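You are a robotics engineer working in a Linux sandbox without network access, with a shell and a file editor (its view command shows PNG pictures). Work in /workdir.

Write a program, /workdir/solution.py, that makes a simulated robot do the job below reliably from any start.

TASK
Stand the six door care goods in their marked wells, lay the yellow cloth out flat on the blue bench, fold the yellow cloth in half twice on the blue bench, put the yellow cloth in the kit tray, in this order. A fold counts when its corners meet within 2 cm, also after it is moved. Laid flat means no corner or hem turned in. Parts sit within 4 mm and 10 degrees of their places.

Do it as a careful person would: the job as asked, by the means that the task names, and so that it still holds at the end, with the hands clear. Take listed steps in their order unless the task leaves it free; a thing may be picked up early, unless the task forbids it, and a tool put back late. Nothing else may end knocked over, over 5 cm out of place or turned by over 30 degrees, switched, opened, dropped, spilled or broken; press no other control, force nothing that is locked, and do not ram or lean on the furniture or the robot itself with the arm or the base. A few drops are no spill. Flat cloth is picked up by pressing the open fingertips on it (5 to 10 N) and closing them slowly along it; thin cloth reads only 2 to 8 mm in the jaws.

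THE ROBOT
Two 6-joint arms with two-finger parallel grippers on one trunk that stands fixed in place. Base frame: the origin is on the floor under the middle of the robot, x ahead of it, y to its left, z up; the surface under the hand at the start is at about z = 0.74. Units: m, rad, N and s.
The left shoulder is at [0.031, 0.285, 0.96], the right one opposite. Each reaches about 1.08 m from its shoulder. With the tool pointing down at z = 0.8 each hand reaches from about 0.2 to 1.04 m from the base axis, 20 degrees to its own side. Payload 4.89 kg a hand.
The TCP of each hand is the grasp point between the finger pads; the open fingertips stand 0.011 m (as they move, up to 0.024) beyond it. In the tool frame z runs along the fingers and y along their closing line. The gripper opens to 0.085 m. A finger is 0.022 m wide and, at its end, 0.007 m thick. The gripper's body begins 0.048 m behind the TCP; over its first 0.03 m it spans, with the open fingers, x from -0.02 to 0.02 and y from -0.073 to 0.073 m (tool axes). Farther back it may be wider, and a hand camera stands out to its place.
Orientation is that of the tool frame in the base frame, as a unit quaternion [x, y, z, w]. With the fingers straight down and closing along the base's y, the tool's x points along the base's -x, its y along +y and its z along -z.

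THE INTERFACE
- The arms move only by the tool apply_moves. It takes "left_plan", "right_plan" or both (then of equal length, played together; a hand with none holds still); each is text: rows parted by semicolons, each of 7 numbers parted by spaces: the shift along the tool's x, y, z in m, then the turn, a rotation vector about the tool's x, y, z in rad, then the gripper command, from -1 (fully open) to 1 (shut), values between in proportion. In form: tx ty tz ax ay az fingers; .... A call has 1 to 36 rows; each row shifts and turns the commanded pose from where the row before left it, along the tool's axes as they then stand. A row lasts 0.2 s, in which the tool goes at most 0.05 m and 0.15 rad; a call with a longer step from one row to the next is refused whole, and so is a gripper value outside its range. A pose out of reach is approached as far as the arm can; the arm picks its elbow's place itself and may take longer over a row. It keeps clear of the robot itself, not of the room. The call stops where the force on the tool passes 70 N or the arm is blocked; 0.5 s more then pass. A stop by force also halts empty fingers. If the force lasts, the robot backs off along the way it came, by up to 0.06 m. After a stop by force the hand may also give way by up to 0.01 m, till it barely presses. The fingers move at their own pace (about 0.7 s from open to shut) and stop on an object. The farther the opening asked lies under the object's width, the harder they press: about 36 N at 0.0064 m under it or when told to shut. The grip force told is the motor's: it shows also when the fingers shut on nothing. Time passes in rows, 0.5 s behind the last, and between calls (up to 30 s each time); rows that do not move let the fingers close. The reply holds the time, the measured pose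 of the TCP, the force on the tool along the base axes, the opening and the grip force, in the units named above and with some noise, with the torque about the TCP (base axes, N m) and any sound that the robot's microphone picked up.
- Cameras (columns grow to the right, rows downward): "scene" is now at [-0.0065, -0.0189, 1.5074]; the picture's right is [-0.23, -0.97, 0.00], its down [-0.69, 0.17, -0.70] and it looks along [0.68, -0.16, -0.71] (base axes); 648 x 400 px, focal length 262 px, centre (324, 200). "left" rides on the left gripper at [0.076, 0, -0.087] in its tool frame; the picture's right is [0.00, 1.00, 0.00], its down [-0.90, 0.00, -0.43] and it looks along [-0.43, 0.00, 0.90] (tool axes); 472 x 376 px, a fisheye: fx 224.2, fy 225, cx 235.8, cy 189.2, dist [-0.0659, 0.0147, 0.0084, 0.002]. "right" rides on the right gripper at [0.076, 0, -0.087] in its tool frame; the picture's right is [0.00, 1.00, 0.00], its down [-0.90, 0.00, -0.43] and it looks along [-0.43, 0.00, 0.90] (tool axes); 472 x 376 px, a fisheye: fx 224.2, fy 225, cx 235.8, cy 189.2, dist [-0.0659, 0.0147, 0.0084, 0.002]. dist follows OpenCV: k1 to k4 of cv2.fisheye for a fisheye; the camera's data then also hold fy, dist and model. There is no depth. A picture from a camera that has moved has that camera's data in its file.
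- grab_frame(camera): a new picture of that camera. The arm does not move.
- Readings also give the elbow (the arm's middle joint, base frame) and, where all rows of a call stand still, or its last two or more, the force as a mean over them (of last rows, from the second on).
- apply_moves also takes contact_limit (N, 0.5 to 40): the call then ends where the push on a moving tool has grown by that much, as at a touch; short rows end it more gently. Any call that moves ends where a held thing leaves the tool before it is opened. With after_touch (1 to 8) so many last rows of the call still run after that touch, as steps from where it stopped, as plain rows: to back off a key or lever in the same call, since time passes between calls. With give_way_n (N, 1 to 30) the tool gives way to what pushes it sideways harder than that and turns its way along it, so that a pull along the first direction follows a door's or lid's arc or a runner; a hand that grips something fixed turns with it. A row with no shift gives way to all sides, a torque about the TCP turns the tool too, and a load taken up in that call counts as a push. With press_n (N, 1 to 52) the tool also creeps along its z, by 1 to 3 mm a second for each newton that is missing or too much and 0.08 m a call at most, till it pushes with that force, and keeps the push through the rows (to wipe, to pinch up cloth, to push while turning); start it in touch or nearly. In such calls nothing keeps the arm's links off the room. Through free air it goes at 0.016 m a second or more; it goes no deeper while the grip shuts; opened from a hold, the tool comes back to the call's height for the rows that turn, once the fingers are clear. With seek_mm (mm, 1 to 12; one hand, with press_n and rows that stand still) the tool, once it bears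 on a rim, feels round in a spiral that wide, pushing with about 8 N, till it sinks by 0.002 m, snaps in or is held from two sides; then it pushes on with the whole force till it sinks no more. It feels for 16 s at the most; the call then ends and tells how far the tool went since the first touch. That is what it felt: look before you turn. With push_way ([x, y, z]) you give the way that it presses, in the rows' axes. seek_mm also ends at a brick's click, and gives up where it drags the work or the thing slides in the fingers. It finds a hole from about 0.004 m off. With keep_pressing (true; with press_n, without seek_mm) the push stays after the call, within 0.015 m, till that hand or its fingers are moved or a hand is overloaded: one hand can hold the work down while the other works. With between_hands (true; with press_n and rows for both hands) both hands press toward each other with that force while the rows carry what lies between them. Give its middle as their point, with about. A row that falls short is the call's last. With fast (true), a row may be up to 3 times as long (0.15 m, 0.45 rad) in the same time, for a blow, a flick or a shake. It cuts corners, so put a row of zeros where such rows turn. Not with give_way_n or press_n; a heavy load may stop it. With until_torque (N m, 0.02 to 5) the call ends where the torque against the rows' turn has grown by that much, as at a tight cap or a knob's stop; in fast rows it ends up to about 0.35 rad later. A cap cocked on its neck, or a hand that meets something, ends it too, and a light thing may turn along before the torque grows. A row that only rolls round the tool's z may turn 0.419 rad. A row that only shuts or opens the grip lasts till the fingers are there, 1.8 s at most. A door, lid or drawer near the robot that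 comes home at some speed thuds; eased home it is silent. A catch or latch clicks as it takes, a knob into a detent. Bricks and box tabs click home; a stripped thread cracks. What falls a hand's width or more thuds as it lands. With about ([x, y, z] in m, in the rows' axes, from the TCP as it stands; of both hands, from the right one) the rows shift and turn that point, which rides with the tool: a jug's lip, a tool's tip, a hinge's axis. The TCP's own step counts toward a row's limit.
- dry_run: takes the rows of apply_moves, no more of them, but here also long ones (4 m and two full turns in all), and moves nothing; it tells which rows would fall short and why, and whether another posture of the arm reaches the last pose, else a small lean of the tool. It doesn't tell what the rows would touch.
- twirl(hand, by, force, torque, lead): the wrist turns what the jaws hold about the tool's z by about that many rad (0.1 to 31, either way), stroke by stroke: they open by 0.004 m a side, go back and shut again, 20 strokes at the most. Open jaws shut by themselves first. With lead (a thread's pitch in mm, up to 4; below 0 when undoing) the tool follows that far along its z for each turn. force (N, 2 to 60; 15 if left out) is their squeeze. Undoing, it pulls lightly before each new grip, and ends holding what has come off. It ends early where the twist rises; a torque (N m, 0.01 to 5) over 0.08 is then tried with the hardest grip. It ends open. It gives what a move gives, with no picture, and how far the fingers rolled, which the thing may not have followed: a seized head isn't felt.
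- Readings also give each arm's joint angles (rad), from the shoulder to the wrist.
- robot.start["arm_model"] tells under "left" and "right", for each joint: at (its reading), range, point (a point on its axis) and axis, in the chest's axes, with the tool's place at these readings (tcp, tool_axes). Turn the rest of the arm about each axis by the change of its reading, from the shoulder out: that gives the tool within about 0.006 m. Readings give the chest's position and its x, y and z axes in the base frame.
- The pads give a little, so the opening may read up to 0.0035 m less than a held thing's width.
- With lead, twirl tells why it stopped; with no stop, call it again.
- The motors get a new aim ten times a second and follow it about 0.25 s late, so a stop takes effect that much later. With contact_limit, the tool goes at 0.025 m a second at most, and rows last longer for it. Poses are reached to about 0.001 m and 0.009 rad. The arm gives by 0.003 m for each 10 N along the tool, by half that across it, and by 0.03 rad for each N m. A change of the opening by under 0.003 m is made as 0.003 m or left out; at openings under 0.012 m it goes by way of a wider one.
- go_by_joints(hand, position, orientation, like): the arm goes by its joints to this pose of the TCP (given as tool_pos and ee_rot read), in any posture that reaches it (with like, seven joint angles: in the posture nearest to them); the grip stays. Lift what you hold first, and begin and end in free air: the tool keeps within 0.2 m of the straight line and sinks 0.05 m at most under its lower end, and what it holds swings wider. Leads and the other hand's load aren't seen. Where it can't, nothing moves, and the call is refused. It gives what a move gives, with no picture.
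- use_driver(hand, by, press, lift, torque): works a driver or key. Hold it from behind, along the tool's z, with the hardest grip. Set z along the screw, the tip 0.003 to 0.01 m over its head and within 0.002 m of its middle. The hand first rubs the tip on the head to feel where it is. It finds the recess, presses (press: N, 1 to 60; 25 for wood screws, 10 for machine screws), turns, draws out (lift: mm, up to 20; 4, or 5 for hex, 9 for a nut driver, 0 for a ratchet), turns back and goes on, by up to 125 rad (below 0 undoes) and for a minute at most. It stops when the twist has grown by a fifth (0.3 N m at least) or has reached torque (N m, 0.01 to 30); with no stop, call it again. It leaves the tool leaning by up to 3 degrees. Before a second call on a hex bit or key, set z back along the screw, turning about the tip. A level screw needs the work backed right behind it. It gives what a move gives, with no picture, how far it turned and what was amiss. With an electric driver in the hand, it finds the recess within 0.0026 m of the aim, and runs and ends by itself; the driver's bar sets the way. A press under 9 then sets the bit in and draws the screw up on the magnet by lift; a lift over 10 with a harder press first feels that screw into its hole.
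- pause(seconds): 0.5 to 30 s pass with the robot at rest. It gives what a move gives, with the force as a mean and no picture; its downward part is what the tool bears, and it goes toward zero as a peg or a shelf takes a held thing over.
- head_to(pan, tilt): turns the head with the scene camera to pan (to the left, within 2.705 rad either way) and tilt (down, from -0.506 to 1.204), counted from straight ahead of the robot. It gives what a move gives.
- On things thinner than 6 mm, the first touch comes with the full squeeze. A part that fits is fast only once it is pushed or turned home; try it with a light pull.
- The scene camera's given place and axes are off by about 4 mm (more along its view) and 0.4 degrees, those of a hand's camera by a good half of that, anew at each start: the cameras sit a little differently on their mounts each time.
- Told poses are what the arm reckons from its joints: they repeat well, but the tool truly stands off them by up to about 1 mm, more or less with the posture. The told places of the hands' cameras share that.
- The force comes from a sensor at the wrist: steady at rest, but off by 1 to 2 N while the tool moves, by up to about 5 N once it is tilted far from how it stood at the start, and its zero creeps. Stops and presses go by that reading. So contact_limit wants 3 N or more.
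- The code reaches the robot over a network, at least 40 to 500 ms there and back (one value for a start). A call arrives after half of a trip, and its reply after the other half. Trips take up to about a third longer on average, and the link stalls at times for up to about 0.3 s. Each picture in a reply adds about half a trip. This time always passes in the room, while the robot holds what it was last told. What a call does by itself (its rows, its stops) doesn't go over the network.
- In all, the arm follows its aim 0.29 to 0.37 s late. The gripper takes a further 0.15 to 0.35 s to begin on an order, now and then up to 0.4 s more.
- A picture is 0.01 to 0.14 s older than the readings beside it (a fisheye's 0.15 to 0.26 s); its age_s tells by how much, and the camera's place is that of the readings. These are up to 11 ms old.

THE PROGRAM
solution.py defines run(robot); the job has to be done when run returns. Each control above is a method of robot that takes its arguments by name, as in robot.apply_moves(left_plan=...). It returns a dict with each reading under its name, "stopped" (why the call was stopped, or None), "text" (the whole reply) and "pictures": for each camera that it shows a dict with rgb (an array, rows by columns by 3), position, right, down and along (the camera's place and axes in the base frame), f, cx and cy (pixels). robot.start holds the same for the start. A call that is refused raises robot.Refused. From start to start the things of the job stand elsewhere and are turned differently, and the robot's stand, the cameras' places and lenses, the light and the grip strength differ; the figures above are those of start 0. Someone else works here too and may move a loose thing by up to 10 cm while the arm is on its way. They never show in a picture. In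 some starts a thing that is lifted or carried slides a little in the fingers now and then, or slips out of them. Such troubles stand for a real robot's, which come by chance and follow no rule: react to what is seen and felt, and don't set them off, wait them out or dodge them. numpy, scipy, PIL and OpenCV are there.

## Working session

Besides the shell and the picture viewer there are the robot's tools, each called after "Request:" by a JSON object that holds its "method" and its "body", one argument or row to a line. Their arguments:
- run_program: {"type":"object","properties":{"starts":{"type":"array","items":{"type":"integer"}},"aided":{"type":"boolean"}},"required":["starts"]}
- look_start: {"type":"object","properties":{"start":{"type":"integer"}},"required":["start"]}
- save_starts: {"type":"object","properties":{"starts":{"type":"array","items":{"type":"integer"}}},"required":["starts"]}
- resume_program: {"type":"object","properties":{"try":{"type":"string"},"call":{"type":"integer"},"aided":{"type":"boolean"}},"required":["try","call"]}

Start 0 reads:
t: 0.0
left_tool_pos: [0.5307, 0.1798, 1.0333]
left_ee_rot: [0.001, 1.0, 0.0, 0.0]
left_force: [0.0, 0.0, 0.0]
left_wrist_torque: [0.0, 0.0, 0.0]
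left_grip_width: 0.0851
left_grasp_force: 0.1
left_joint angles: [0.215, 0.08, 0.0, 1.77, 1.85, 1.571, 0.215]
left_elbow: [0.0921, 0.406, 1.384]
right_tool_pos: [0.6738, -0.2885, 1.0239]
right_ee_rot: [0.001, 1.0, 0.0, 0.0]
right_force: [0.0, 0.0, 0.0]
right_wrist_torque: [0.0, 0.0, 0.0]
right_grip_width: 0.0851
right_grasp_force: 0.0
right_joint angles: [-0.003, 0.319, 0.0, 1.503, 1.822, 1.571, -0.003]
right_elbow: [0.1932, -0.414, 1.363]
chest position: [0.0001, -0.0, 0.96]
chest axes: [[1.0, -0.0004, 0.0], [0.0004, 1.0, 0.0], [0.0, 0.0, 1.0]]
head pan, tilt: [-0.234, 0.796]
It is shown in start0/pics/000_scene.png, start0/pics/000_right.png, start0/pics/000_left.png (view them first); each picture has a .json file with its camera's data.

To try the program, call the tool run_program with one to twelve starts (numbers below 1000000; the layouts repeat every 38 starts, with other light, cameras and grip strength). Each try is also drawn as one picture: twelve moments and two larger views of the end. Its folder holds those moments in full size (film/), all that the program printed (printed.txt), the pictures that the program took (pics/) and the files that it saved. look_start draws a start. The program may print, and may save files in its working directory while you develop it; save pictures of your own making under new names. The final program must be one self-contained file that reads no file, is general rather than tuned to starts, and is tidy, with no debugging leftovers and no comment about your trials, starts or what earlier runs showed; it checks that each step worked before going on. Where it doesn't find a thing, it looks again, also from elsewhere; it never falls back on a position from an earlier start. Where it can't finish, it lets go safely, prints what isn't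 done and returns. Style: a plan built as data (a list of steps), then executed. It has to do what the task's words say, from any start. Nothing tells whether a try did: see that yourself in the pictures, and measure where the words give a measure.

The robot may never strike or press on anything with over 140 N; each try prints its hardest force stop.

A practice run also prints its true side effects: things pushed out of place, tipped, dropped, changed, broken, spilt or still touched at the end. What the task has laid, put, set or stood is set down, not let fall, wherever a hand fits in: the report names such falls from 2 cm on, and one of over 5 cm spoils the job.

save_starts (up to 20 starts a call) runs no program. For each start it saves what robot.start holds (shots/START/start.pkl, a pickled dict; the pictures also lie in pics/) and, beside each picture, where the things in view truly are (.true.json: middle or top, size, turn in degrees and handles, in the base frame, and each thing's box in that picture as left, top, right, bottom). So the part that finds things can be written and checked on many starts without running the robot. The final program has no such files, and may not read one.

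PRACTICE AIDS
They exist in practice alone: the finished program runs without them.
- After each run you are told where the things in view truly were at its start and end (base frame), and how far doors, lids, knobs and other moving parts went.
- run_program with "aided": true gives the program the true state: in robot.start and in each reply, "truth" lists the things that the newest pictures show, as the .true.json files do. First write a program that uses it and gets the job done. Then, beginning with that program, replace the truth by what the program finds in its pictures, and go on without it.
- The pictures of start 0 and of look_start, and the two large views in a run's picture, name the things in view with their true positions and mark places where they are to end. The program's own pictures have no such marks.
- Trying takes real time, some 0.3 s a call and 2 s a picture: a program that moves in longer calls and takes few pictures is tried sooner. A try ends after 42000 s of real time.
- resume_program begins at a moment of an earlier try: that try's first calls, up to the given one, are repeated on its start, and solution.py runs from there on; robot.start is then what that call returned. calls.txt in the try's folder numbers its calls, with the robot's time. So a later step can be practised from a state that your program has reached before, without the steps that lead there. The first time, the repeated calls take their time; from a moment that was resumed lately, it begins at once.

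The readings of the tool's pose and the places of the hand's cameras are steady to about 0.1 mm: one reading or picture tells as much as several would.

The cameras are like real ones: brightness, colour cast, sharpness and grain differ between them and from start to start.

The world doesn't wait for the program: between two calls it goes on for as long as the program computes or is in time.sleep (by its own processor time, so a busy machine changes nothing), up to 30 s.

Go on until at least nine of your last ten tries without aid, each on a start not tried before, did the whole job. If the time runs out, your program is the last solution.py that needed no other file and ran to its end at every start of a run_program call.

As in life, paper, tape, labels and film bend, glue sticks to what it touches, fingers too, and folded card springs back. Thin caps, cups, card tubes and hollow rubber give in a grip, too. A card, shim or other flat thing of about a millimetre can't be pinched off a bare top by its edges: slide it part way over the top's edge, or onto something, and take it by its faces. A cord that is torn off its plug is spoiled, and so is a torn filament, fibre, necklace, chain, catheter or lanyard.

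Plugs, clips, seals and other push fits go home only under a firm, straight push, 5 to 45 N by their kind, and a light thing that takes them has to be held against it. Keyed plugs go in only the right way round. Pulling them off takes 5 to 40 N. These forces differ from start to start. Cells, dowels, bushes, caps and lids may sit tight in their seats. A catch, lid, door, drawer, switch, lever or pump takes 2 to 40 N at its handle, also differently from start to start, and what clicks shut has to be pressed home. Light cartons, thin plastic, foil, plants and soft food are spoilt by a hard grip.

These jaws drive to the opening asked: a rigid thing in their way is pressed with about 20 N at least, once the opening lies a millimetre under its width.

```bash
cd /workdir; ls -laR . | head -60; nproc; free -g; python3 -c "import numpy, scipy, cv2, PIL; print(numpy.__version__, scipy.__version__, cv2.__version__, PIL.__version__)"; pip list 2>/dev/null
```

```text
.:
total 16
drwxr-xr-x  4 agent agent 4096 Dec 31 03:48 .
drwxr-xr-x 22 root  root  4096 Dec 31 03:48 ..
drwxr-xr-x  2 agent agent 4096 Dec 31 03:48 pics
drwxr-xr-x  3 agent agent 4096 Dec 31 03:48 start0

./pics:
total 8
drwxr-xr-x 2 agent agent 4096 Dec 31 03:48 .
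drwxr-xr-x 4 agent agent 4096 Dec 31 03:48 ..

./start0:
total 12
drwxr-xr-x 3 agent agent 4096 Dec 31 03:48 .
drwxr-xr-x 4 agent agent 4096 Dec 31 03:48 ..
drwxr-xr-x 2 agent agent 4096 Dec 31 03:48 pics

./start0/pics:
total 824
drwxr-xr-x 2 agent agent   4096 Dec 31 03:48 .
drwxr-xr-x 3 agent agent   4096 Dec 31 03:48 ..
-rw-r--r-- 1 agent agent    266 Jan  1  1970 000_left.json
-rw-r--r-- 1 agent agent 243857 Jan  1  1970 000_left.png
-rw-r--r-- 1 agent agent    269 Jan  1  1970 000_right.json
-rw-r--r-- 1 agent agent 228224 Jan  1  1970 000_right.png
-rw-r--r-- 1 agent agent    201 Jan  1  1970 000_scene.json
-rw-r--r-- 1 agent agent 345739 Jan  1  1970 000_scene.png
2
               total        used        free      shared  buff/cache   available
Mem:               3           0           3           0           0           3
Swap:              0           0           0
2.3.5 1.16.1 4.12.0 12.3.0
```

View /workdir/start0/pics/000_scene.png

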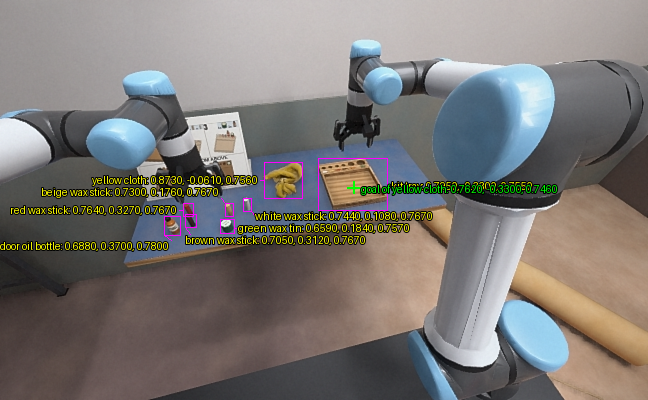

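View /workdir/start0/pics/000_right.png

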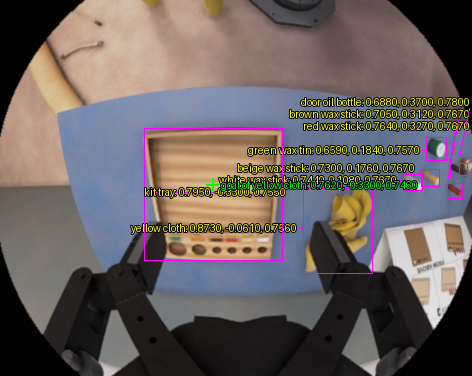

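View /workdir/start0/pics/000_left.png

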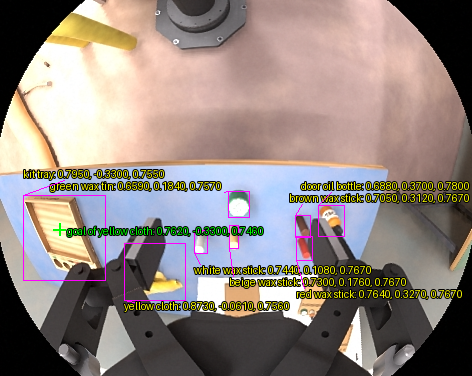

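Request:
{"method": "save_starts", "body": {
  "starts": [0,1,2,3,4,5,6,7,8,9,10,11,12,13,14,15,16,17,18,19]
}}

```text
shots/0: start.pkl, pics/000_scene.true.json, pics/000_right.true.json, pics/000_left.true.json
shots/1: start.pkl, pics/000_scene.true.json, pics/000_right.true.json, pics/000_left.true.json
shots/2: start.pkl, pics/000_scene.true.json, pics/000_right.true.json, pics/000_left.true.json
shots/3: start.pkl, pics/000_scene.true.json, pics/000_right.true.json, pics/000_left.true.json
shots/4: start.pkl, pics/000_scene.true.json, pics/000_right.true.json, pics/000_left.true.json
shots/5: start.pkl, pics/000_scene.true.json, pics/000_right.true.json, pics/000_left.true.json
shots/6: start.pkl, pics/000_scene.true.json, pics/000_right.true.json, pics/000_left.true.json
shots/7: start.pkl, pics/000_scene.true.json, pics/000_right.true.json, pics/000_left.true.json
shots/8: start.pkl, pics/000_scene.true.json, pics/000_right.true.json, pics/000_left.true.json
shots/9: start.pkl, pics/000_scene.true.json, pics/000_right.true.json, pics/000_left.true.json
shots/10: start.pkl, pics/000_scene.true.json, pics/000_right.true.json, pics/000_left.true.json
shots/11: start.pkl, pics/000_scene.true.json, pics/000_right.true.json, pics/000_left.true.json
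shots/12: start.pkl, pics/000_scene.true.json, pics/000_right.true.json, pics/000_left.true.json
shots/13: start.pkl, pics/000_scene.true.json, pics/000_right.true.json, pics/000_left.true.json
shots/14: start.pkl, pics/000_scene.true.json, pics/000_right.true.json, pics/000_left.true.json
shots/15: start.pkl, pics/000_scene.true.json, pics/000_right.true.json, pics/000_left.true.json
shots/16: start.pkl, pics/000_scene.true.json, pics/000_right.true.json, pics/000_left.true.json
shots/17: start.pkl, pics/000_scene.true.json, pics/000_right.true.json, pics/000_left.true.json
shots/18: start.pkl, pics/000_scene.true.json, pics/000_right.true.json, pics/000_left.true.json
shots/19: start.pkl, pics/000_scene.true.json, pics/000_right.true.json, pics/000_left.true.json
```

```bash
cd /workdir; cat start0/pics/*.json; ls -R shots | head -30
```

```text
{"position": [0.4547, 0.1804, 1.1203], "right": [0.0009, 1.0, 0.0011], "down": [0.9029, -0.0012, 0.43], "along": [0.43, 0.0006, -0.9029], "f": 224.2, "cx": 235.8, "cy": 189.2, "fy": 225.0, "dist": [-0.0659, 0.0147, 0.0084, 0.002], "model": "fisheye", "age_s": 0.184}{"position": [0.597, -0.2885, 1.111], "right": [0.0005, 1.0, 0.0007], "down": [0.9029, -0.0008, 0.4301], "along": [0.4301, 0.0005, -0.9029], "f": 224.2, "cx": 235.8, "cy": 189.2, "fy": 225.0, "dist": [-0.0659, 0.0147, 0.0084, 0.002], "model": "fisheye", "age_s": 0.174}{"position": [-0.0065, -0.0189, 1.5074], "right": [-0.2321, -0.9727, 0.0], "down": [-0.6944, 0.1657, -0.7002], "along": [0.6811, -0.1625, -0.7139], "f": 261.7, "cx": 324.0, "cy": 200.0, "age_s": 0.114}shots:
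0
1
10
11
12
13
14
15
16
17
18
19
2
3
4
5
6
7
8
9

shots/0:
pics
start.pkl

shots/0/pics:
000_left.json
000_left.png
000_left.true.json
```

```bash
cd /workdir; cat shots/0/pics/000_scene.true.json; echo; cat shots/0/pics/000_right.true.json; python3 -c "
import pickle
d=pickle.load(open('shots/0/start.pkl','rb'))
for k,v in d.items():
    if k=='pictures':
        for c,p in v.items(): print(c,{a:(b if a!='rgb' else b.shape) for a,b in p.items()})
    else: print(k,repr(v))
"
```

```text
{"time_s": 0.0, "things": [{"name": "white wax stick", "centre": [0.744, 0.108, 0.767], "size": [0.018, 0.018, 0.055], "yaw": 76.0, "tilt": 0, "foot_top_z": [0.74, 0.795], "box": [243, 198, 251, 211]}, {"name": "beige wax stick", "centre": [0.73, 0.176, 0.767], "size": [0.018, 0.018, 0.055], "yaw": 12.0, "tilt": 0, "foot_top_z": [0.74, 0.795], "box": [225, 203, 233, 216]}, {"name": "red wax stick", "centre": [0.764, 0.327, 0.767], "size": [0.018, 0.018, 0.055], "yaw": 148.0, "tilt": 0, "foot_top_z": [0.74, 0.795], "box": [183, 203, 193, 216]}, {"name": "brown wax stick", "centre": [0.705, 0.312, 0.767], "size": [0.018, 0.018, 0.055], "yaw": -165.0, "tilt": 0, "foot_top_z": [0.74, 0.795], "box": [185, 214, 196, 227]}, {"name": "door oil bottle", "centre": [0.688, 0.37, 0.78], "size": [0.03, 0.03, 0.081], "yaw": -162.0, "tilt": 0, "foot_top_z": [0.74, 0.821], "box": [164, 216, 180, 235]}, {"name": "green wax tin", "centre": [0.659, 0.184, 0.757], "size": [0.04, 0.04, 0.035], "yaw": -47.0, "tilt": 0, "foot_top_z": [0.74, 0.775], "box": [220, 219, 234, 233]}, {"name": "yellow cloth", "centre": [0.873, -0.061, 0.756], "corners": [[0.779, -0.093, 0.75], [0.987, -0.122, 0.751], [0.93, 0.036, 0.741], [0.775, -0.018, 0.756]], "top_z": 0.799, "own_corners": [[0.787, -0.009, 0.742], [0.779, -0.093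, 0.75], [0.965, -0.078, 0.741], [0.93, 0.036, 0.741]], "lies_open": 0.27, "box": [264, 162, 302, 198]}, {"name": "blue bench", "top": [0.84, -0.08, 0.74], "size": [1.18, 0.48], "yaw": -90.0}, {"name": "kit tray", "top": [0.762, -0.33, 0.746], "size": [0.212, 0.19], "yaw": -90.0}, {"name": "kit tray", "centre": [0.795, -0.33, 0.755], "size": [0.226, 0.27, 0.03], "yaw": -90.0, "tilt": 0, "foot_top_z": [0.74, 0.77], "box": [318, 158, 387, 210]}]}
{"time_s": 0.0, "things": [{"name": "white wax stick", "centre": [0.744, 0.108, 0.767], "size": [0.018, 0.018, 0.055], "yaw": 76.0, "tilt": 0, "foot_top_z": [0.74, 0.795], "box": [403, 174, 422, 190]}, {"name": "beige wax stick", "centre": [0.73, 0.176, 0.767], "size": [0.018, 0.018, 0.055], "yaw": 12.0, "tilt": 0, "foot_top_z": [0.74, 0.795], "box": [421, 169, 439, 186]}, {"name": "red wax stick", "centre": [0.764, 0.327, 0.767], "size": [0.018, 0.018, 0.055], "yaw": 148.0, "tilt": 0, "foot_top_z": [0.74, 0.795], "box": [447, 183, 462, 198]}, {"name": "brown wax stick", "centre": [0.705, 0.312, 0.767], "size": [0.018, 0.018, 0.055], "yaw": -165.0, "tilt": 0, "foot_top_z": [0.74, 0.795], "box": [450, 163, 467, 177]}, {"name": "door oil bottle", "centre": [0.688, 0.37, 0.78], "size": [0.03, 0.03, 0.081], "yaw": -162.0, "tilt": 0, "foot_top_z": [0.74, 0.821], "box": [459, 157, 480, 175]}, {"name": "green wax tin", "centre": [0.659, 0.184, 0.757], "size": [0.04, 0.04, 0.035], "yaw": -47.0, "tilt": 0, "foot_top_z": [0.74, 0.775], "box": [426, 137, 446, 160]}, {"name": "yellow cloth", "centre": [0.873, -0.061, 0.756], "corners": [[0.779, -0.093, 0.75], [0.987, -0.122, 0.751], [0.93, 0.036, 0.741], [0.775, -0.018, 0.756]], "top_z": 0.799, "own_corners": [[0.787, -0.009, 0.742], [0.779, -0.093, 0.75], [0.965, -0.078, 0.741], [0.93, 0.036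, 0.741]], "lies_open": 0.27, "box": [303, 188, 372, 273]}, {"name": "blue bench", "top": [0.84, -0.08, 0.74], "size": [1.18, 0.48], "yaw": -90.0}, {"name": "kit tray", "top": [0.762, -0.33, 0.746], "size": [0.212, 0.19], "yaw": -90.0}, {"name": "kit tray", "centre": [0.795, -0.33, 0.755], "size": [0.226, 0.27, 0.03], "yaw": -90.0, "tilt": 0, "foot_top_z": [0.74, 0.77], "box": [144, 128, 282, 260]}]}stopped None
text 't: 0.0\nleft_tool_pos: [0.5307, 0.1798, 1.0333]\nleft_ee_rot: [0.001, 1.0, 0.0, 0.0]\nleft_force: [0.0, 0.0, 0.0]\nleft_wrist_torque: [0.0, 0.0, 0.0]\nleft_grip_width: 0.0851\nleft_grasp_force: 0.1\nleft_joint angles: [0.215, 0.08, 0.0, 1.77, 1.85, 1.571, 0.215]\nleft_elbow: [0.0921, 0.406, 1.384]\nright_tool_pos: [0.6738, -0.2885, 1.0239]\nright_ee_rot: [0.001, 1.0, 0.0, 0.0]\nright_force: [0.0, 0.0, 0.0]\nright_wrist_torque: [0.0, 0.0, 0.0]\nright_grip_width: 0.0851\nright_grasp_force: 0.0\nright_joint angles: [-0.003, 0.319, 0.0, 1.503, 1.822, 1.571, -0.003]\nright_elbow: [0.1932, -0.414, 1.363]\nchest position: [0.0001, -0.0, 0.96]\nchest axes: [[1.0, -0.0004, 0.0], [0.0004, 1.0, 0.0], [0.0, 0.0, 1.0]]\nhead pan, tilt: [-0.234, 0.796]'
t 0.0
left_tool_pos [0.5307, 0.1798, 1.0333]
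left_ee_rot [0.001, 1.0, 0.0, 0.0]
left_force [0.0, 0.0, 0.0]
left_wrist_torque [0.0, 0.0, 0.0]
left_grip_width 0.0851
left_grasp_force 0.1
left_joint angles [0.215, 0.08, 0.0, 1.77, 1.85, 1.571, 0.215]
left_elbow [0.0921, 0.406, 1.384]
right_tool_pos [0.6738, -0.2885, 1.0239]
right_ee_rot [0.001, 1.0, 0.0, 0.0]
right_force [0.0, 0.0, 0.0]
right_wrist_torque [0.0, 0.0, 0.0]
right_grip_width 0.0851
right_grasp_force 0.0
right_joint angles [-0.003, 0.319, 0.0, 1.503, 1.822, 1.571, -0.003]
right_elbow [0.1932, -0.414, 1.363]
chest position [0.0001, -0.0, 0.96]
chest axes [[1.0, -0.0004, 0.0], [0.0004, 1.0, 0.0], [0.0, 0.0, 1.0]]
head pan, tilt [-0.234, 0.796]
scene {'position': array([-0.0065, -0.0189,  1.5074]), 'right': array([-0.2321, -0.9727,  0.    ]), 'down': array([-0.6944,  0.1657, -0.7002]), 'along': array([ 0.6811, -0.1625, -0.7139]), 'f': 261.7, 'cx': 324.0, 'cy': 200.0, 'age_s': 0.114, 'rgb': (400, 648, 3)}
right {'position': array([ 0.597 , -0.2885,  1.111 ]), 'right': array([5.e-04, 1.e+00, 7.e-04]), 'down': array([ 9.029e-01, -8.000e-04,  4.301e-01]), 'along': array([ 4.301e-01,  5.000e-04, -9.029e-01]), 'f': 224.2, 'cx': 235.8, 'cy': 189.2, 'fy': 225.0, 'dist': array([-0.0659,  0.0147,  0.0084,  0.002 ]), 'model': 'fisheye', 'age_s': 0.174, 'rgb': (376, 472, 3)}
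left {'position': array([0.4547, 0.1804, 1.1203]), 'right': array([9.0e-04, 1.0e+00, 1.1e-03]), 'down': array([ 0.9029, -0.0012,  0.43  ]), 'along': array([ 4.300e-01,  6.000e-04, -9.029e-01]), 'f': 224.2, 'cx': 235.8, 'cy': 189.2, 'fy': 225.0, 'dist': array([-0.0659,  0.0147,  0.0084,  0.002 ]), 'model': 'fisheye', 'age_s': 0.184, 'rgb': (376, 472, 3)}
arm_model {'left': {'at': [0.2152, 0.08098, 0.0, 1.76959, 1.8504, 1.5708, 0.21415], 'range': [[-2.96706, 2.96706], [-1.65806, 1.95477], [0.0, 0.0], [0.03491, 2.86234], [-1.15192, 4.76475], [-2.96706, 2.96706], [-3.05433, 3.05433]], 'point': [[0.06, 0.42, 0.0], [0.0305, 0.2852, 0.0], [0.0305, 0.2852, 0.0], [0.0921, 0.4058, 0.4236], [0.4601, 0.3254, 0.3154], [0.433, 0.2013, 0.3153], [0.5307, 0.18, 0.2153]], 'axis': [[0.0, 0.0, -1.0], [0.2135, 0.9769, 0.0], [0.0, 0.0, 0.0], [0.2135, 0.9769, 0.0], [-0.2135, -0.9769, 0.0], [0.9769, -0.2135, -0.0002], [0.0002, -0.0001, 1.0]], 'slides': [False, False, False, False, False, False, False], 'tcp': [0.5307, 0.18, 0.0733], 'tool_axes': [[-1.0, 0.001, 0.0002], [0.001, 1.0, 0.0001], [-0.0002, 0.0001, -1.0]]}, 'right': {'at': [-0.00401, 0.3194, 0.0, 1.50255, 1.82212, 1.57097, -0.00349], 'range': [[-2.96706, 2.96706], [-1.65806, 1.95477], [0.0, 0.0], [0.03491, 2.86234], [-1.15192, 4.76475], [-2.96706, 2.96706], [-3.05433, 3.05433]], 'point': [[0.06, -0.42, 0.0], [0.0605, -0.282, 0.0], [0.0605, -0.282, 0.0], [0.1935, -0.4135, 0.4035], [0.5732, -0.415, 0.306], [0.5737, -0.288, 0.306], [0.6737, -0.2884, 0.206]], 'axis': [[0.0, 0.0, 1.0], [0.0039, 1.0, 0.0], [0.0, 0.0, 0.0], [0.0039, 1.0, 0.0], [-0.0039, -1.0, 0.0], [-1.0, 0.0039, -0.0001], [0.0001, -0.0001, -1.0]], 'slides': [False, False, False, False, False, False, False], 'tcp': [0.6737, -0.2884, 0.064], 'tool_axes': [[-1.0, 0.0005, -0.0001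], [0.0005, 1.0, -0.0001], [0.0001, -0.0001, -1.0]]}}
```

Request:
{"method": "save_starts", "body": {
  "starts": [20,21,22,23,24,25,26,27,28,29,30,31,32,33,34,35,36,37]
}}

```text
shots/20: start.pkl, pics/000_scene.true.json, pics/000_right.true.json, pics/000_left.true.json
shots/21: start.pkl, pics/000_scene.true.json, pics/000_right.true.json, pics/000_left.true.json
shots/22: start.pkl, pics/000_scene.true.json, pics/000_right.true.json, pics/000_left.true.json
shots/23: start.pkl, pics/000_scene.true.json, pics/000_right.true.json, pics/000_left.true.json
shots/24: start.pkl, pics/000_scene.true.json, pics/000_right.true.json, pics/000_left.true.json
shots/25: start.pkl, pics/000_scene.true.json, pics/000_right.true.json, pics/000_left.true.json
shots/26: start.pkl, pics/000_scene.true.json, pics/000_right.true.json, pics/000_left.true.json
shots/27: start.pkl, pics/000_scene.true.json, pics/000_right.true.json, pics/000_left.true.json
shots/28: start.pkl, pics/000_scene.true.json, pics/000_right.true.json, pics/000_left.true.json
shots/29: start.pkl, pics/000_scene.true.json, pics/000_right.true.json, pics/000_left.true.json
shots/30: start.pkl, pics/000_scene.true.json, pics/000_right.true.json, pics/000_left.true.json
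shots/31: start.pkl, pics/000_scene.true.json, pics/000_right.true.json, pics/000_left.true.json
shots/32: start.pkl, pics/000_scene.true.json, pics/000_right.true.json, pics/000_left.true.json
shots/33: start.pkl, pics/000_scene.true.json, pics/000_right.true.json, pics/000_left.true.json
shots/34: start.pkl, pics/000_scene.true.json, pics/000_right.true.json, pics/000_left.true.json
shots/35: start.pkl, pics/000_scene.true.json, pics/000_right.true.json, pics/000_left.true.json
shots/36: start.pkl, pics/000_scene.true.json, pics/000_right.true.json, pics/000_left.true.json
shots/37: start.pkl, pics/000_scene.true.json, pics/000_right.true.json, pics/000_left.true.json
```

```bash
cd /workdir; cat > summ.py <<'E'
import json,pickle,glob,numpy as np
for s in range(38):
    T={}
    for c in ['scene','right','left']:
        for t in json.load(open(f'shots/{s}/pics/000_{c}.true.json'))['things']:
            k=t['name']+('_top' if 'top' in t else '')
            T[k]=t
    d=pickle.load(open(f'shots/{s}/start.pkl','rb'))
    b=T['blue bench_top']; tr=T.get('kit tray'); cl=T.get('yellow cloth')
    print(s,'bench',b['top'],b['size'],b['yaw'],'tray',tr['centre'][:2],tr['size'],tr['yaw'],'cloth',cl['centre'][:2],cl['top_z'],cl['lies_open'])
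    print('    ',[(k.split()[0],t['centre'][:2]) for k,t in T.items() if 'wax' in k or 'oil' in k], [k for k in T if not any(w in k for w in ['wax','oil','tray','cloth','bench'])])
E
python3 summ.py
```

```text
0 bench [0.84, -0.08, 0.74] [1.18, 0.48] -90.0 tray [0.795, -0.33] [0.226, 0.27, 0.03] -90.0 cloth [0.873, -0.061] 0.799 0.27
     [('white', [0.744, 0.108]), ('beige', [0.73, 0.176]), ('red', [0.764, 0.327]), ('brown', [0.705, 0.312]), ('door', [0.688, 0.37]), ('green', [0.659, 0.184])] []
1 bench [0.84, -0.08, 0.74] [1.18, 0.48] -90.0 tray [0.795, -0.33] [0.226, 0.27, 0.03] -90.0 cloth [0.868, -0.049] 0.808 0.24
     [('white', [0.657, 0.097]), ('beige', [0.803, 0.364]), ('red', [0.764, 0.333]), ('brown', [0.771, 0.116]), ('door', [0.666, 0.403]), ('green', [0.81, 0.231])] []
2 bench [0.84, -0.08, 0.74] [1.18, 0.48] -90.0 tray [0.795, -0.33] [0.226, 0.27, 0.03] -90.0 cloth [0.795, -0.069] 0.792 0.32
     [('white', [0.797, 0.242]), ('beige', [0.739, 0.277]), ('red', [0.671, 0.471]), ('brown', [0.745, 0.168]), ('door', [0.844, 0.196]), ('green', [0.771, 0.427])] []Traceback (most recent call last):
  File "/workdir/summ.py", line 10, in <module>
    print(s,'bench',b['top'],b['size'],b['yaw'],'tray',tr['centre'][:2],tr['size'],tr['yaw'],'cloth',cl['centre'][:2],cl['top_z'],cl['lies_open'])
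                                                       ~~^^^^^^^^^^
TypeError: 'NoneType' object is not subscriptable
```

```bash
cd /workdir; python3 -c "
import cv2,numpy as np
ims=[cv2.imread(f'shots/{s}/pics/000_scene.png') for s in range(12)]
cv2.imwrite('pics/m1.png',np.vstack([np.hstack(ims[i*3:i*3+3]) for i in range(4)]))
im=cv2.imread('shots/0/pics/000_right.png'); cv2.imwrite('pics/m2.png',cv2.resize(im,None,fx=3,fy=3,interpolation=cv2.INTER_CUBIC))
"
```

```text
(no output)
```

View /workdir/pics/m1.png

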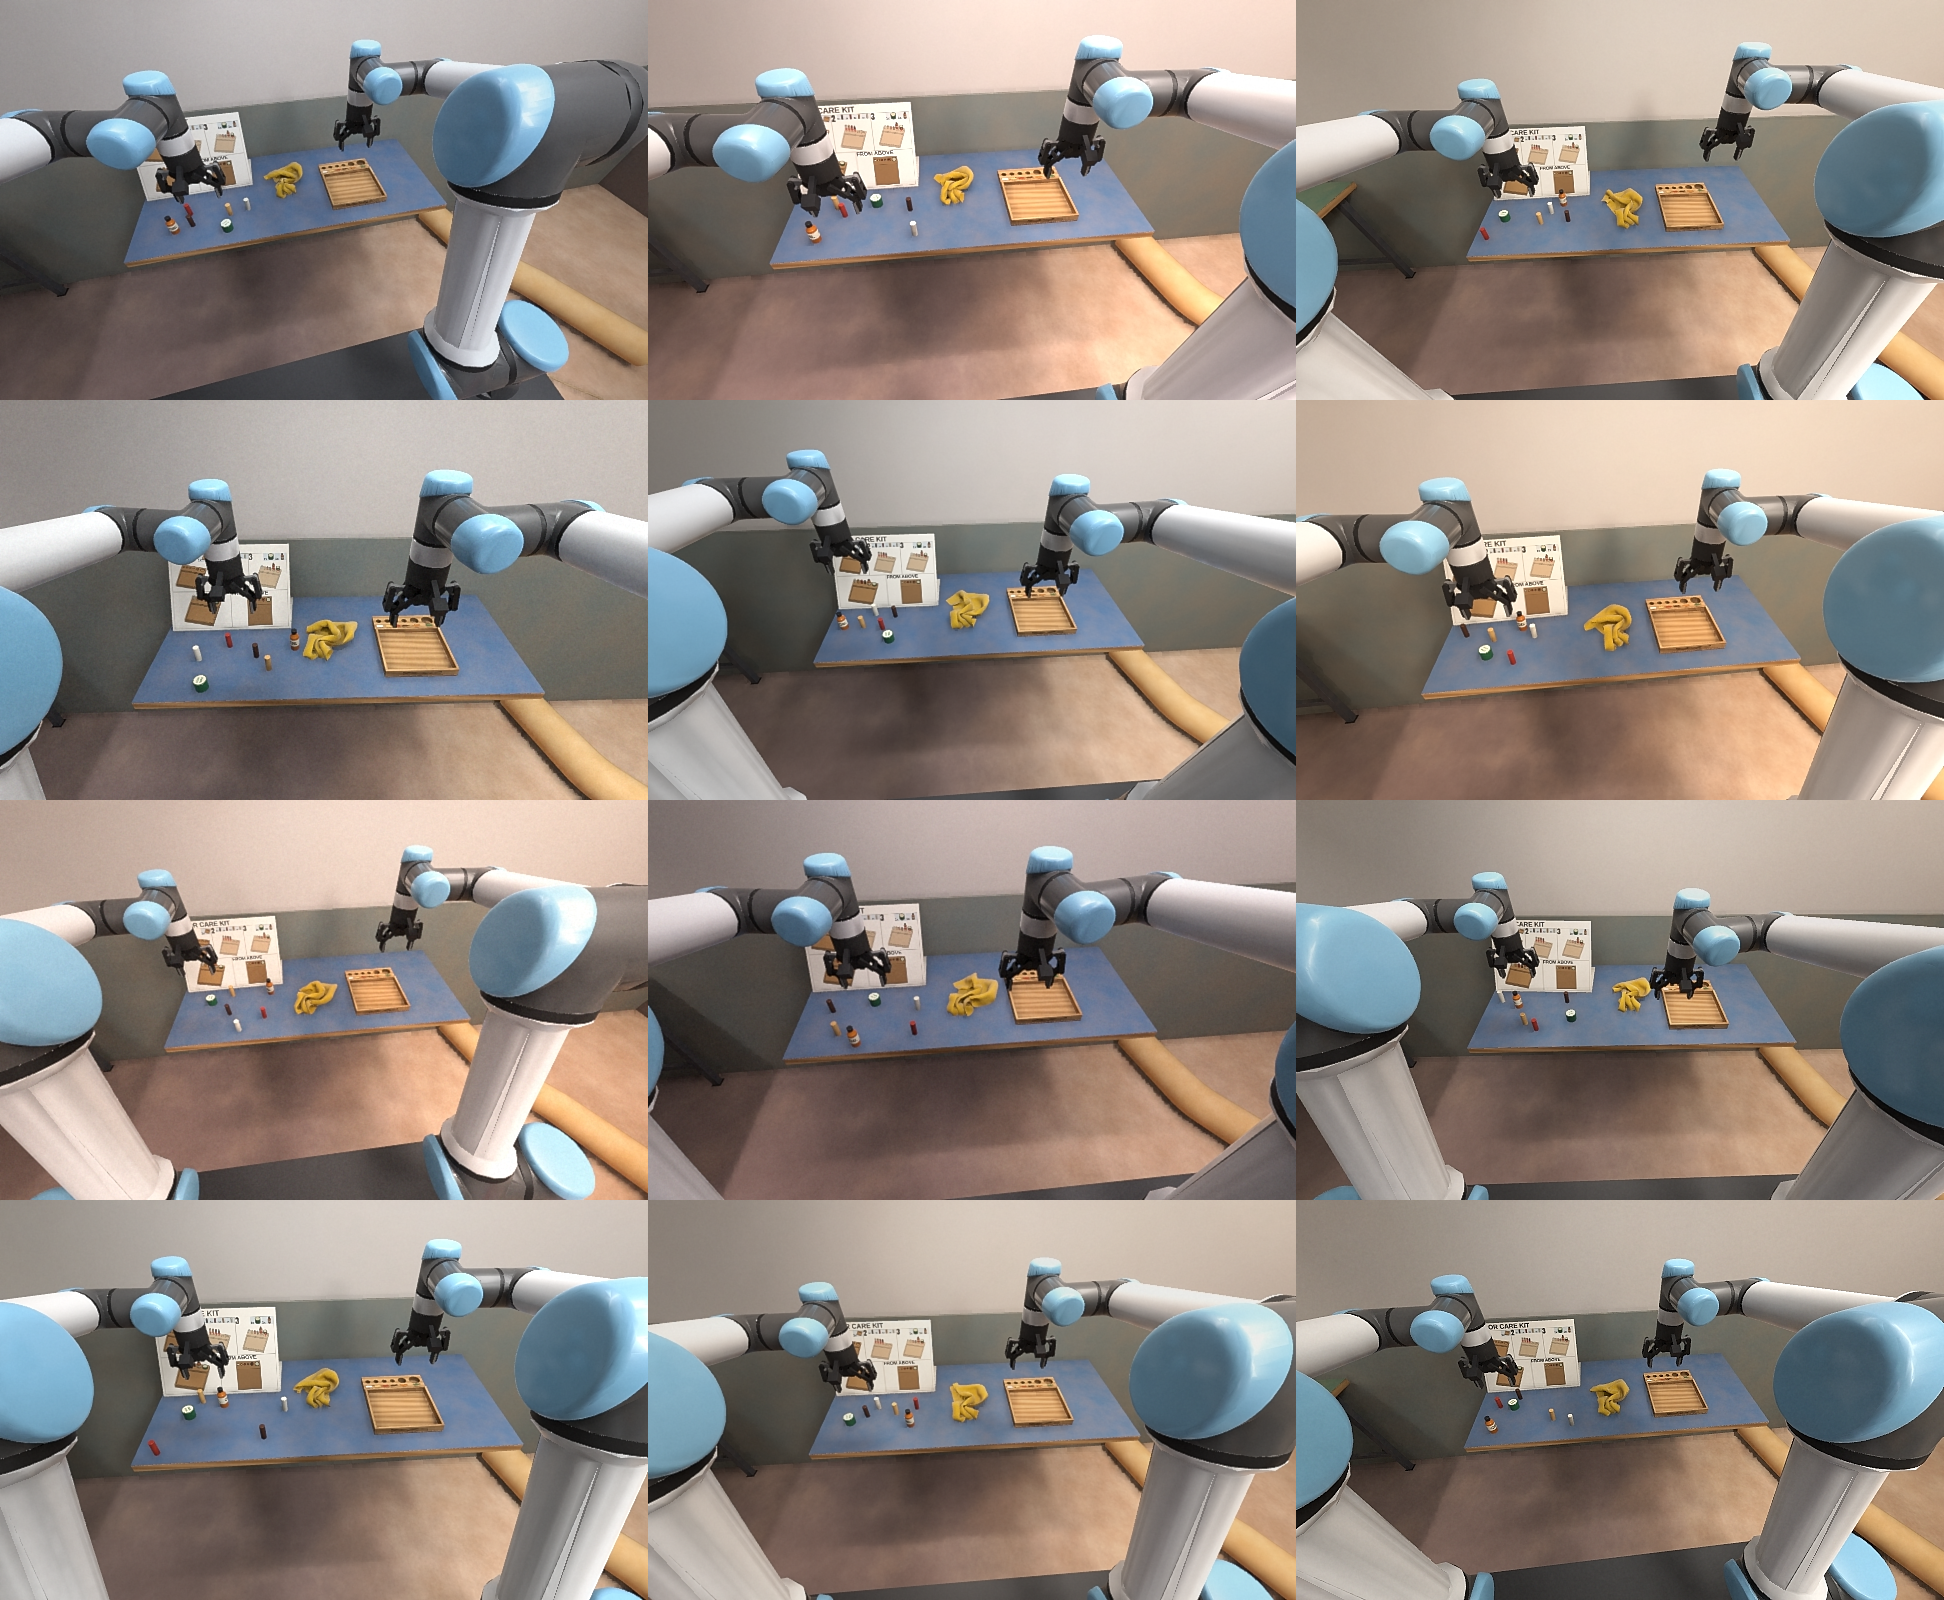

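View /workdir/pics/m2.png

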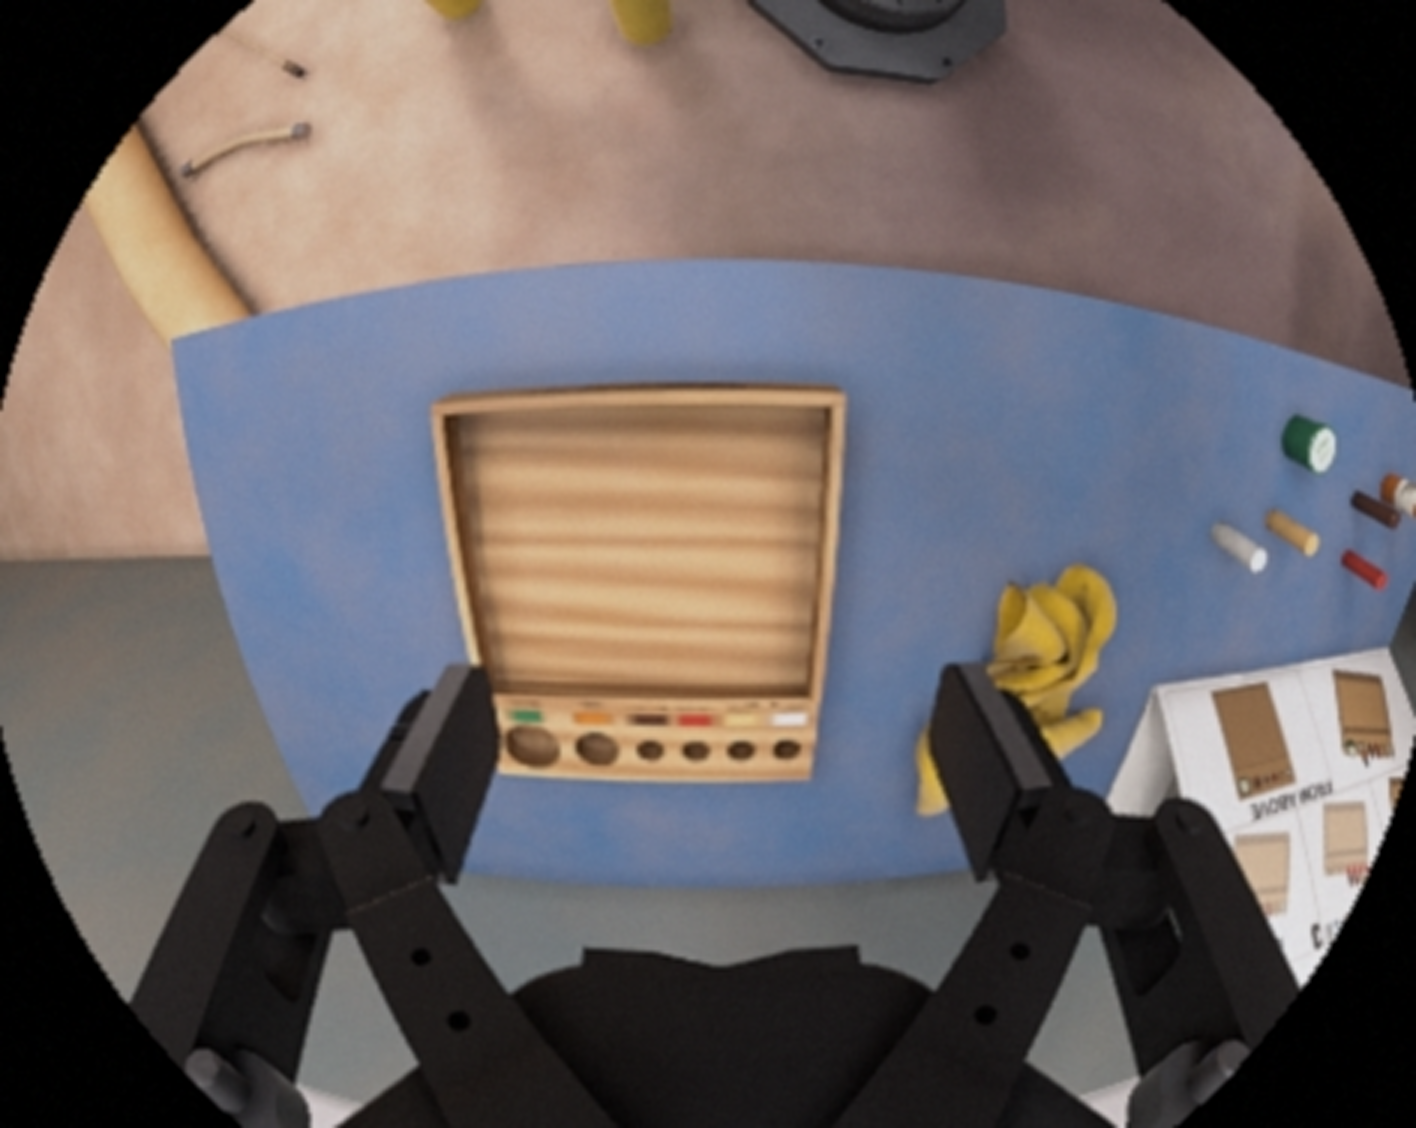

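```bash
cd /workdir; cat > summ.py <<'E'
import json,pickle,glob,numpy as np
for s in range(38):
    T={}
    for c in ['scene','right','left']:
        for t in json.load(open(f'shots/{s}/pics/000_{c}.true.json'))['things']:
            k=t['name']+('_top' if 'top' in t else '')
            T[k]=t
    d=pickle.load(open(f'shots/{s}/start.pkl','rb'))
    b=T['blue bench_top']; tr=T.get('kit tray_top'); cl=T.get('yellow cloth')
    print(s,'B',b['top'],b['size'],b['yaw'],'T',tr and (tr['top'],tr['size'],tr['yaw']),'C',cl['centre'][:2],cl['top_z'],cl['lies_open'],'L',np.round(d['left_tool_pos'],2),'R',np.round(d['right_tool_pos'],2), d['left_ee_rot'],d['right_ee_rot'])
    print('    ',' '.join(f"{k.split()[0]} {t['centre'][0]:.2f},{t['centre'][1]:.2f}" for k,t in T.items() if 'wax' in k or 'oil' in k), [k for k in T if not any(w in k for w in ['wax','oil','tray','cloth','bench'])], {tuple(t['size']) for k,t in T.items() if 'wax' in k or 'oil' in k} if s%8==0 else '')
E
python3 summ.py
```

```text
0 B [0.84, -0.08, 0.74] [1.18, 0.48] -90.0 T ([0.762, -0.33, 0.746], [0.212, 0.19], -90.0) C [0.873, -0.061] 0.799 0.27 L [0.53 0.18 1.03] R [ 0.67 -0.29  1.02] [0.001, 1.0, 0.0, 0.0] [0.001, 1.0, 0.0, 0.0]
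     white 0.74,0.11 beige 0.73,0.18 red 0.76,0.33 brown 0.70,0.31 door 0.69,0.37 green 0.66,0.18 [] {(0.03, 0.03, 0.081), (0.018, 0.018, 0.055), (0.04, 0.04, 0.035)}
1 B [0.84, -0.08, 0.74] [1.18, 0.48] -90.0 T ([0.762, -0.33, 0.746], [0.212, 0.19], -90.0) C [0.868, -0.049] 0.808 0.24 L [0.51 0.23 1.02] R [ 0.56 -0.31  1.04] [0.0, 1.0, 0.0, 0.001] [0.0, 1.0, 0.0, -0.001]
     white 0.66,0.10 beige 0.80,0.36 red 0.76,0.33 brown 0.77,0.12 door 0.67,0.40 green 0.81,0.23 [] 
2 B [0.84, -0.08, 0.74] [1.18, 0.48] -90.0 T ([0.762, -0.33, 0.746], [0.212, 0.19], -90.0) C [0.795, -0.069] 0.792 0.32 L [0.57 0.26 1.04] R [ 0.66 -0.35  1.08] [0.0, 1.0, 0.0, 0.0] [0.0, 1.0, 0.0, 0.0]
     white 0.80,0.24 beige 0.74,0.28 red 0.67,0.47 brown 0.74,0.17 door 0.84,0.20 green 0.77,0.43 [] 
3 B [0.84, -0.08, 0.74] [1.18, 0.48] -90.0 T ([0.762, -0.33, 0.746], [0.212, 0.19], -90.0) C [0.826, -0.051] 0.79 0.3 L [0.63 0.19 1.04] R [ 0.52 -0.22  1.09] [0.002, 1.0, 0.0, -0.001] [0.001, 1.0, 0.001, -0.001]
     white 0.75,0.37 beige 0.70,0.14 red 0.81,0.28 brown 0.76,0.19 door 0.80,0.06 green 0.64,0.33 ['care kit leaflet'] 
4 B [0.84, -0.08, 0.74] [1.18, 0.48] -90.0 T ([0.762, -0.33, 0.746], [0.212, 0.19], -90.0) C [0.811, -0.033] 0.791 0.36 L [0.64 0.31 1.08] R [ 0.55 -0.24  1.05] [0.0, 1.0, 0.0, 0.0] [0.0, 1.0, 0.0, 0.0]
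     white 0.82,0.35 beige 0.75,0.38 red 0.74,0.30 brown 0.80,0.27 door 0.75,0.46 green 0.68,0.27 ['care kit leaflet'] 
5 B [0.84, -0.08, 0.74] [1.18, 0.48] -90.0 T ([0.762, -0.33, 0.746], [0.212, 0.19], -90.0) C [0.799, -0.073] 0.793 0.3 L [0.56 0.24 1.05] R [ 0.63 -0.3   1.03] [-0.001, 1.0, -0.001, -0.001] [0.0, 1.0, 0.0, 0.0]
     white 0.79,0.21 beige 0.79,0.35 red 0.68,0.27 brown 0.82,0.45 door 0.84,0.25 green 0.72,0.36 [] 
6 B [0.84, -0.08, 0.74] [1.18, 0.48] -90.0 T ([0.762, -0.33, 0.746], [0.212, 0.19], -90.0) C [0.776, -0.054] 0.794 0.3 L [0.67 0.32 1.01] R [ 0.69 -0.33  1.04] [0.001, 1.0, 0.0, 0.0] [0.001, 1.0, -0.001, 0.0]
     white 0.64,0.25 beige 0.84,0.30 red 0.70,0.16 brown 0.73,0.30 door 0.84,0.14 green 0.81,0.38 ['care kit leaflet'] 
7 B [0.84, -0.08, 0.74] [1.18, 0.48] -90.0 T ([0.762, -0.33, 0.746], [0.212, 0.19], -90.0) C [0.806, -0.082] 0.788 0.33 L [0.59 0.21 1.02] R [ 0.53 -0.19  1.04] [-0.001, 1.0, 0.0, -0.001] [0.001, 1.0, 0.0, 0.0]
     white 0.77,0.11 beige 0.68,0.37 red 0.66,0.12 brown 0.78,0.41 door 0.63,0.30 green 0.81,0.27 ['care kit leaflet'] 
8 B [0.84, -0.08, 0.74] [1.18, 0.48] -90.0 T ([0.762, -0.33, 0.746], [0.212, 0.19], -90.0) C [0.853, -0.085] 0.799 0.3 L [0.68 0.3  1.  ] R [ 0.57 -0.18  1.  ] [0.001, 1.0, 0.0, 0.001] [0.001, 1.0, 0.0, 0.0]
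     white 0.83,0.46 beige 0.70,0.34 red 0.67,0.29 brown 0.82,0.19 door 0.80,0.39 green 0.72,0.16 ['care kit leaflet'] {(0.03, 0.03, 0.081), (0.018, 0.018, 0.055), (0.04, 0.04, 0.035)}
9 B [0.84, -0.08, 0.74] [1.18, 0.48] -90.0 T ([0.762, -0.33, 0.746], [0.212, 0.19], -90.0) C [0.886, -0.052] 0.802 0.27 L [0.7  0.27 0.98] R [ 0.69 -0.31  1.01] [0.001, 1.0, -0.001, 0.001] [0.0, 1.0, 0.0, 0.0]
     white 0.80,0.07 beige 0.85,0.36 red 0.63,0.45 brown 0.67,0.14 door 0.83,0.28 green 0.79,0.39 ['care kit leaflet'] 
10 B [0.84, -0.08, 0.74] [1.18, 0.48] -90.0 T ([0.762, -0.33, 0.746], [0.212, 0.19], -90.0) C [0.808, -0.048] 0.788 0.31 L [0.63 0.3  0.99] R [ 0.67 -0.23  1.03] [0.0, 1.0, 0.0, 0.0] [0.0, 1.0, 0.0, 0.0]
     white 0.81,0.32 beige 0.77,0.24 red 0.79,0.16 brown 0.76,0.35 door 0.70,0.18 green 0.73,0.41 ['care kit leaflet'] 
11 B [0.84, -0.08, 0.74] [1.18, 0.48] -90.0 T ([0.762, -0.33, 0.746], [0.212, 0.19], -90.0) C [0.788, -0.048] 0.789 0.31 L [0.6  0.3  1.03] R [ 0.63 -0.22  1.03] [0.001, 1.0, 0.0, 0.0] [0.0, 1.0, 0.0, -0.001]
     white 0.66,0.12 beige 0.70,0.20 red 0.79,0.43 brown 0.84,0.35 door 0.66,0.42 green 0.78,0.37 ['care kit leaflet'] 
12 B [0.84, -0.08, 0.74] [1.18, 0.48] -90.0 T ([0.762, -0.33, 0.746], [0.212, 0.19], -90.0) C [0.838, -0.074] 0.782 0.27 L [0.61 0.22 1.08] R [ 0.54 -0.24  1.  ] [0.001, 1.0, 0.0, 0.0] [0.0, 1.0, 0.0, 0.0]
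     white 0.76,0.43 beige 0.71,0.17 red 0.85,0.14 brown 0.83,0.44 door 0.85,0.20 green 0.71,0.28 [] 
13 B [0.84, -0.08, 0.74] [1.18, 0.48] -90.0 T ([0.762, -0.33, 0.746], [0.212, 0.19], -90.0) C [0.832, -0.074] 0.803 0.26 L [0.55 0.31 1.02] R [ 0.62 -0.3   1.04] [0.0, 1.0, 0.0, 0.0] [0.001, 1.0, 0.0, -0.001]
     white 0.76,0.40 beige 0.81,0.43 red 0.68,0.43 brown 0.78,0.19 door 0.68,0.17 green 0.81,0.28 [] 
14 B [0.84, -0.08, 0.74] [1.18, 0.48] -90.0 T ([0.762, -0.33, 0.746], [0.212, 0.19], -90.0) C [0.779, -0.078] 0.805 0.25 L [0.62 0.32 1.01] R [ 0.58 -0.19  1.05] [0.0, 1.0, 0.0, 0.0] [0.002, 1.0, 0.0, 0.0]
     white 0.73,0.34 beige 0.63,0.12 red 0.86,0.39 brown 0.67,0.28 door 0.74,0.27 green 0.74,0.44 ['care kit leaflet'] 
15 B [0.84, -0.08, 0.74] [1.18, 0.48] -90.0 T ([0.762, -0.33, 0.746], [0.212, 0.19], -90.0) C [0.825, -0.052] 0.788 0.3 L [0.61 0.26 1.04] R [ 0.57 -0.24  0.98] [0.0, 1.0, 0.0, 0.0] [0.0, 1.0, 0.0, 0.0]
     white 0.78,0.29 beige 0.78,0.20 red 0.84,0.46 brown 0.86,0.24 door 0.77,0.09 green 0.73,0.39 ['care kit leaflet'] Traceback (most recent call last):
  File "/workdir/summ.py", line 9, in <module>
    b=T['blue bench_top']; tr=T.get('kit tray_top'); cl=T.get('yellow cloth')
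      ~^^^^^^^^^^^^^^^^^^
KeyError: 'blue bench_top'
```

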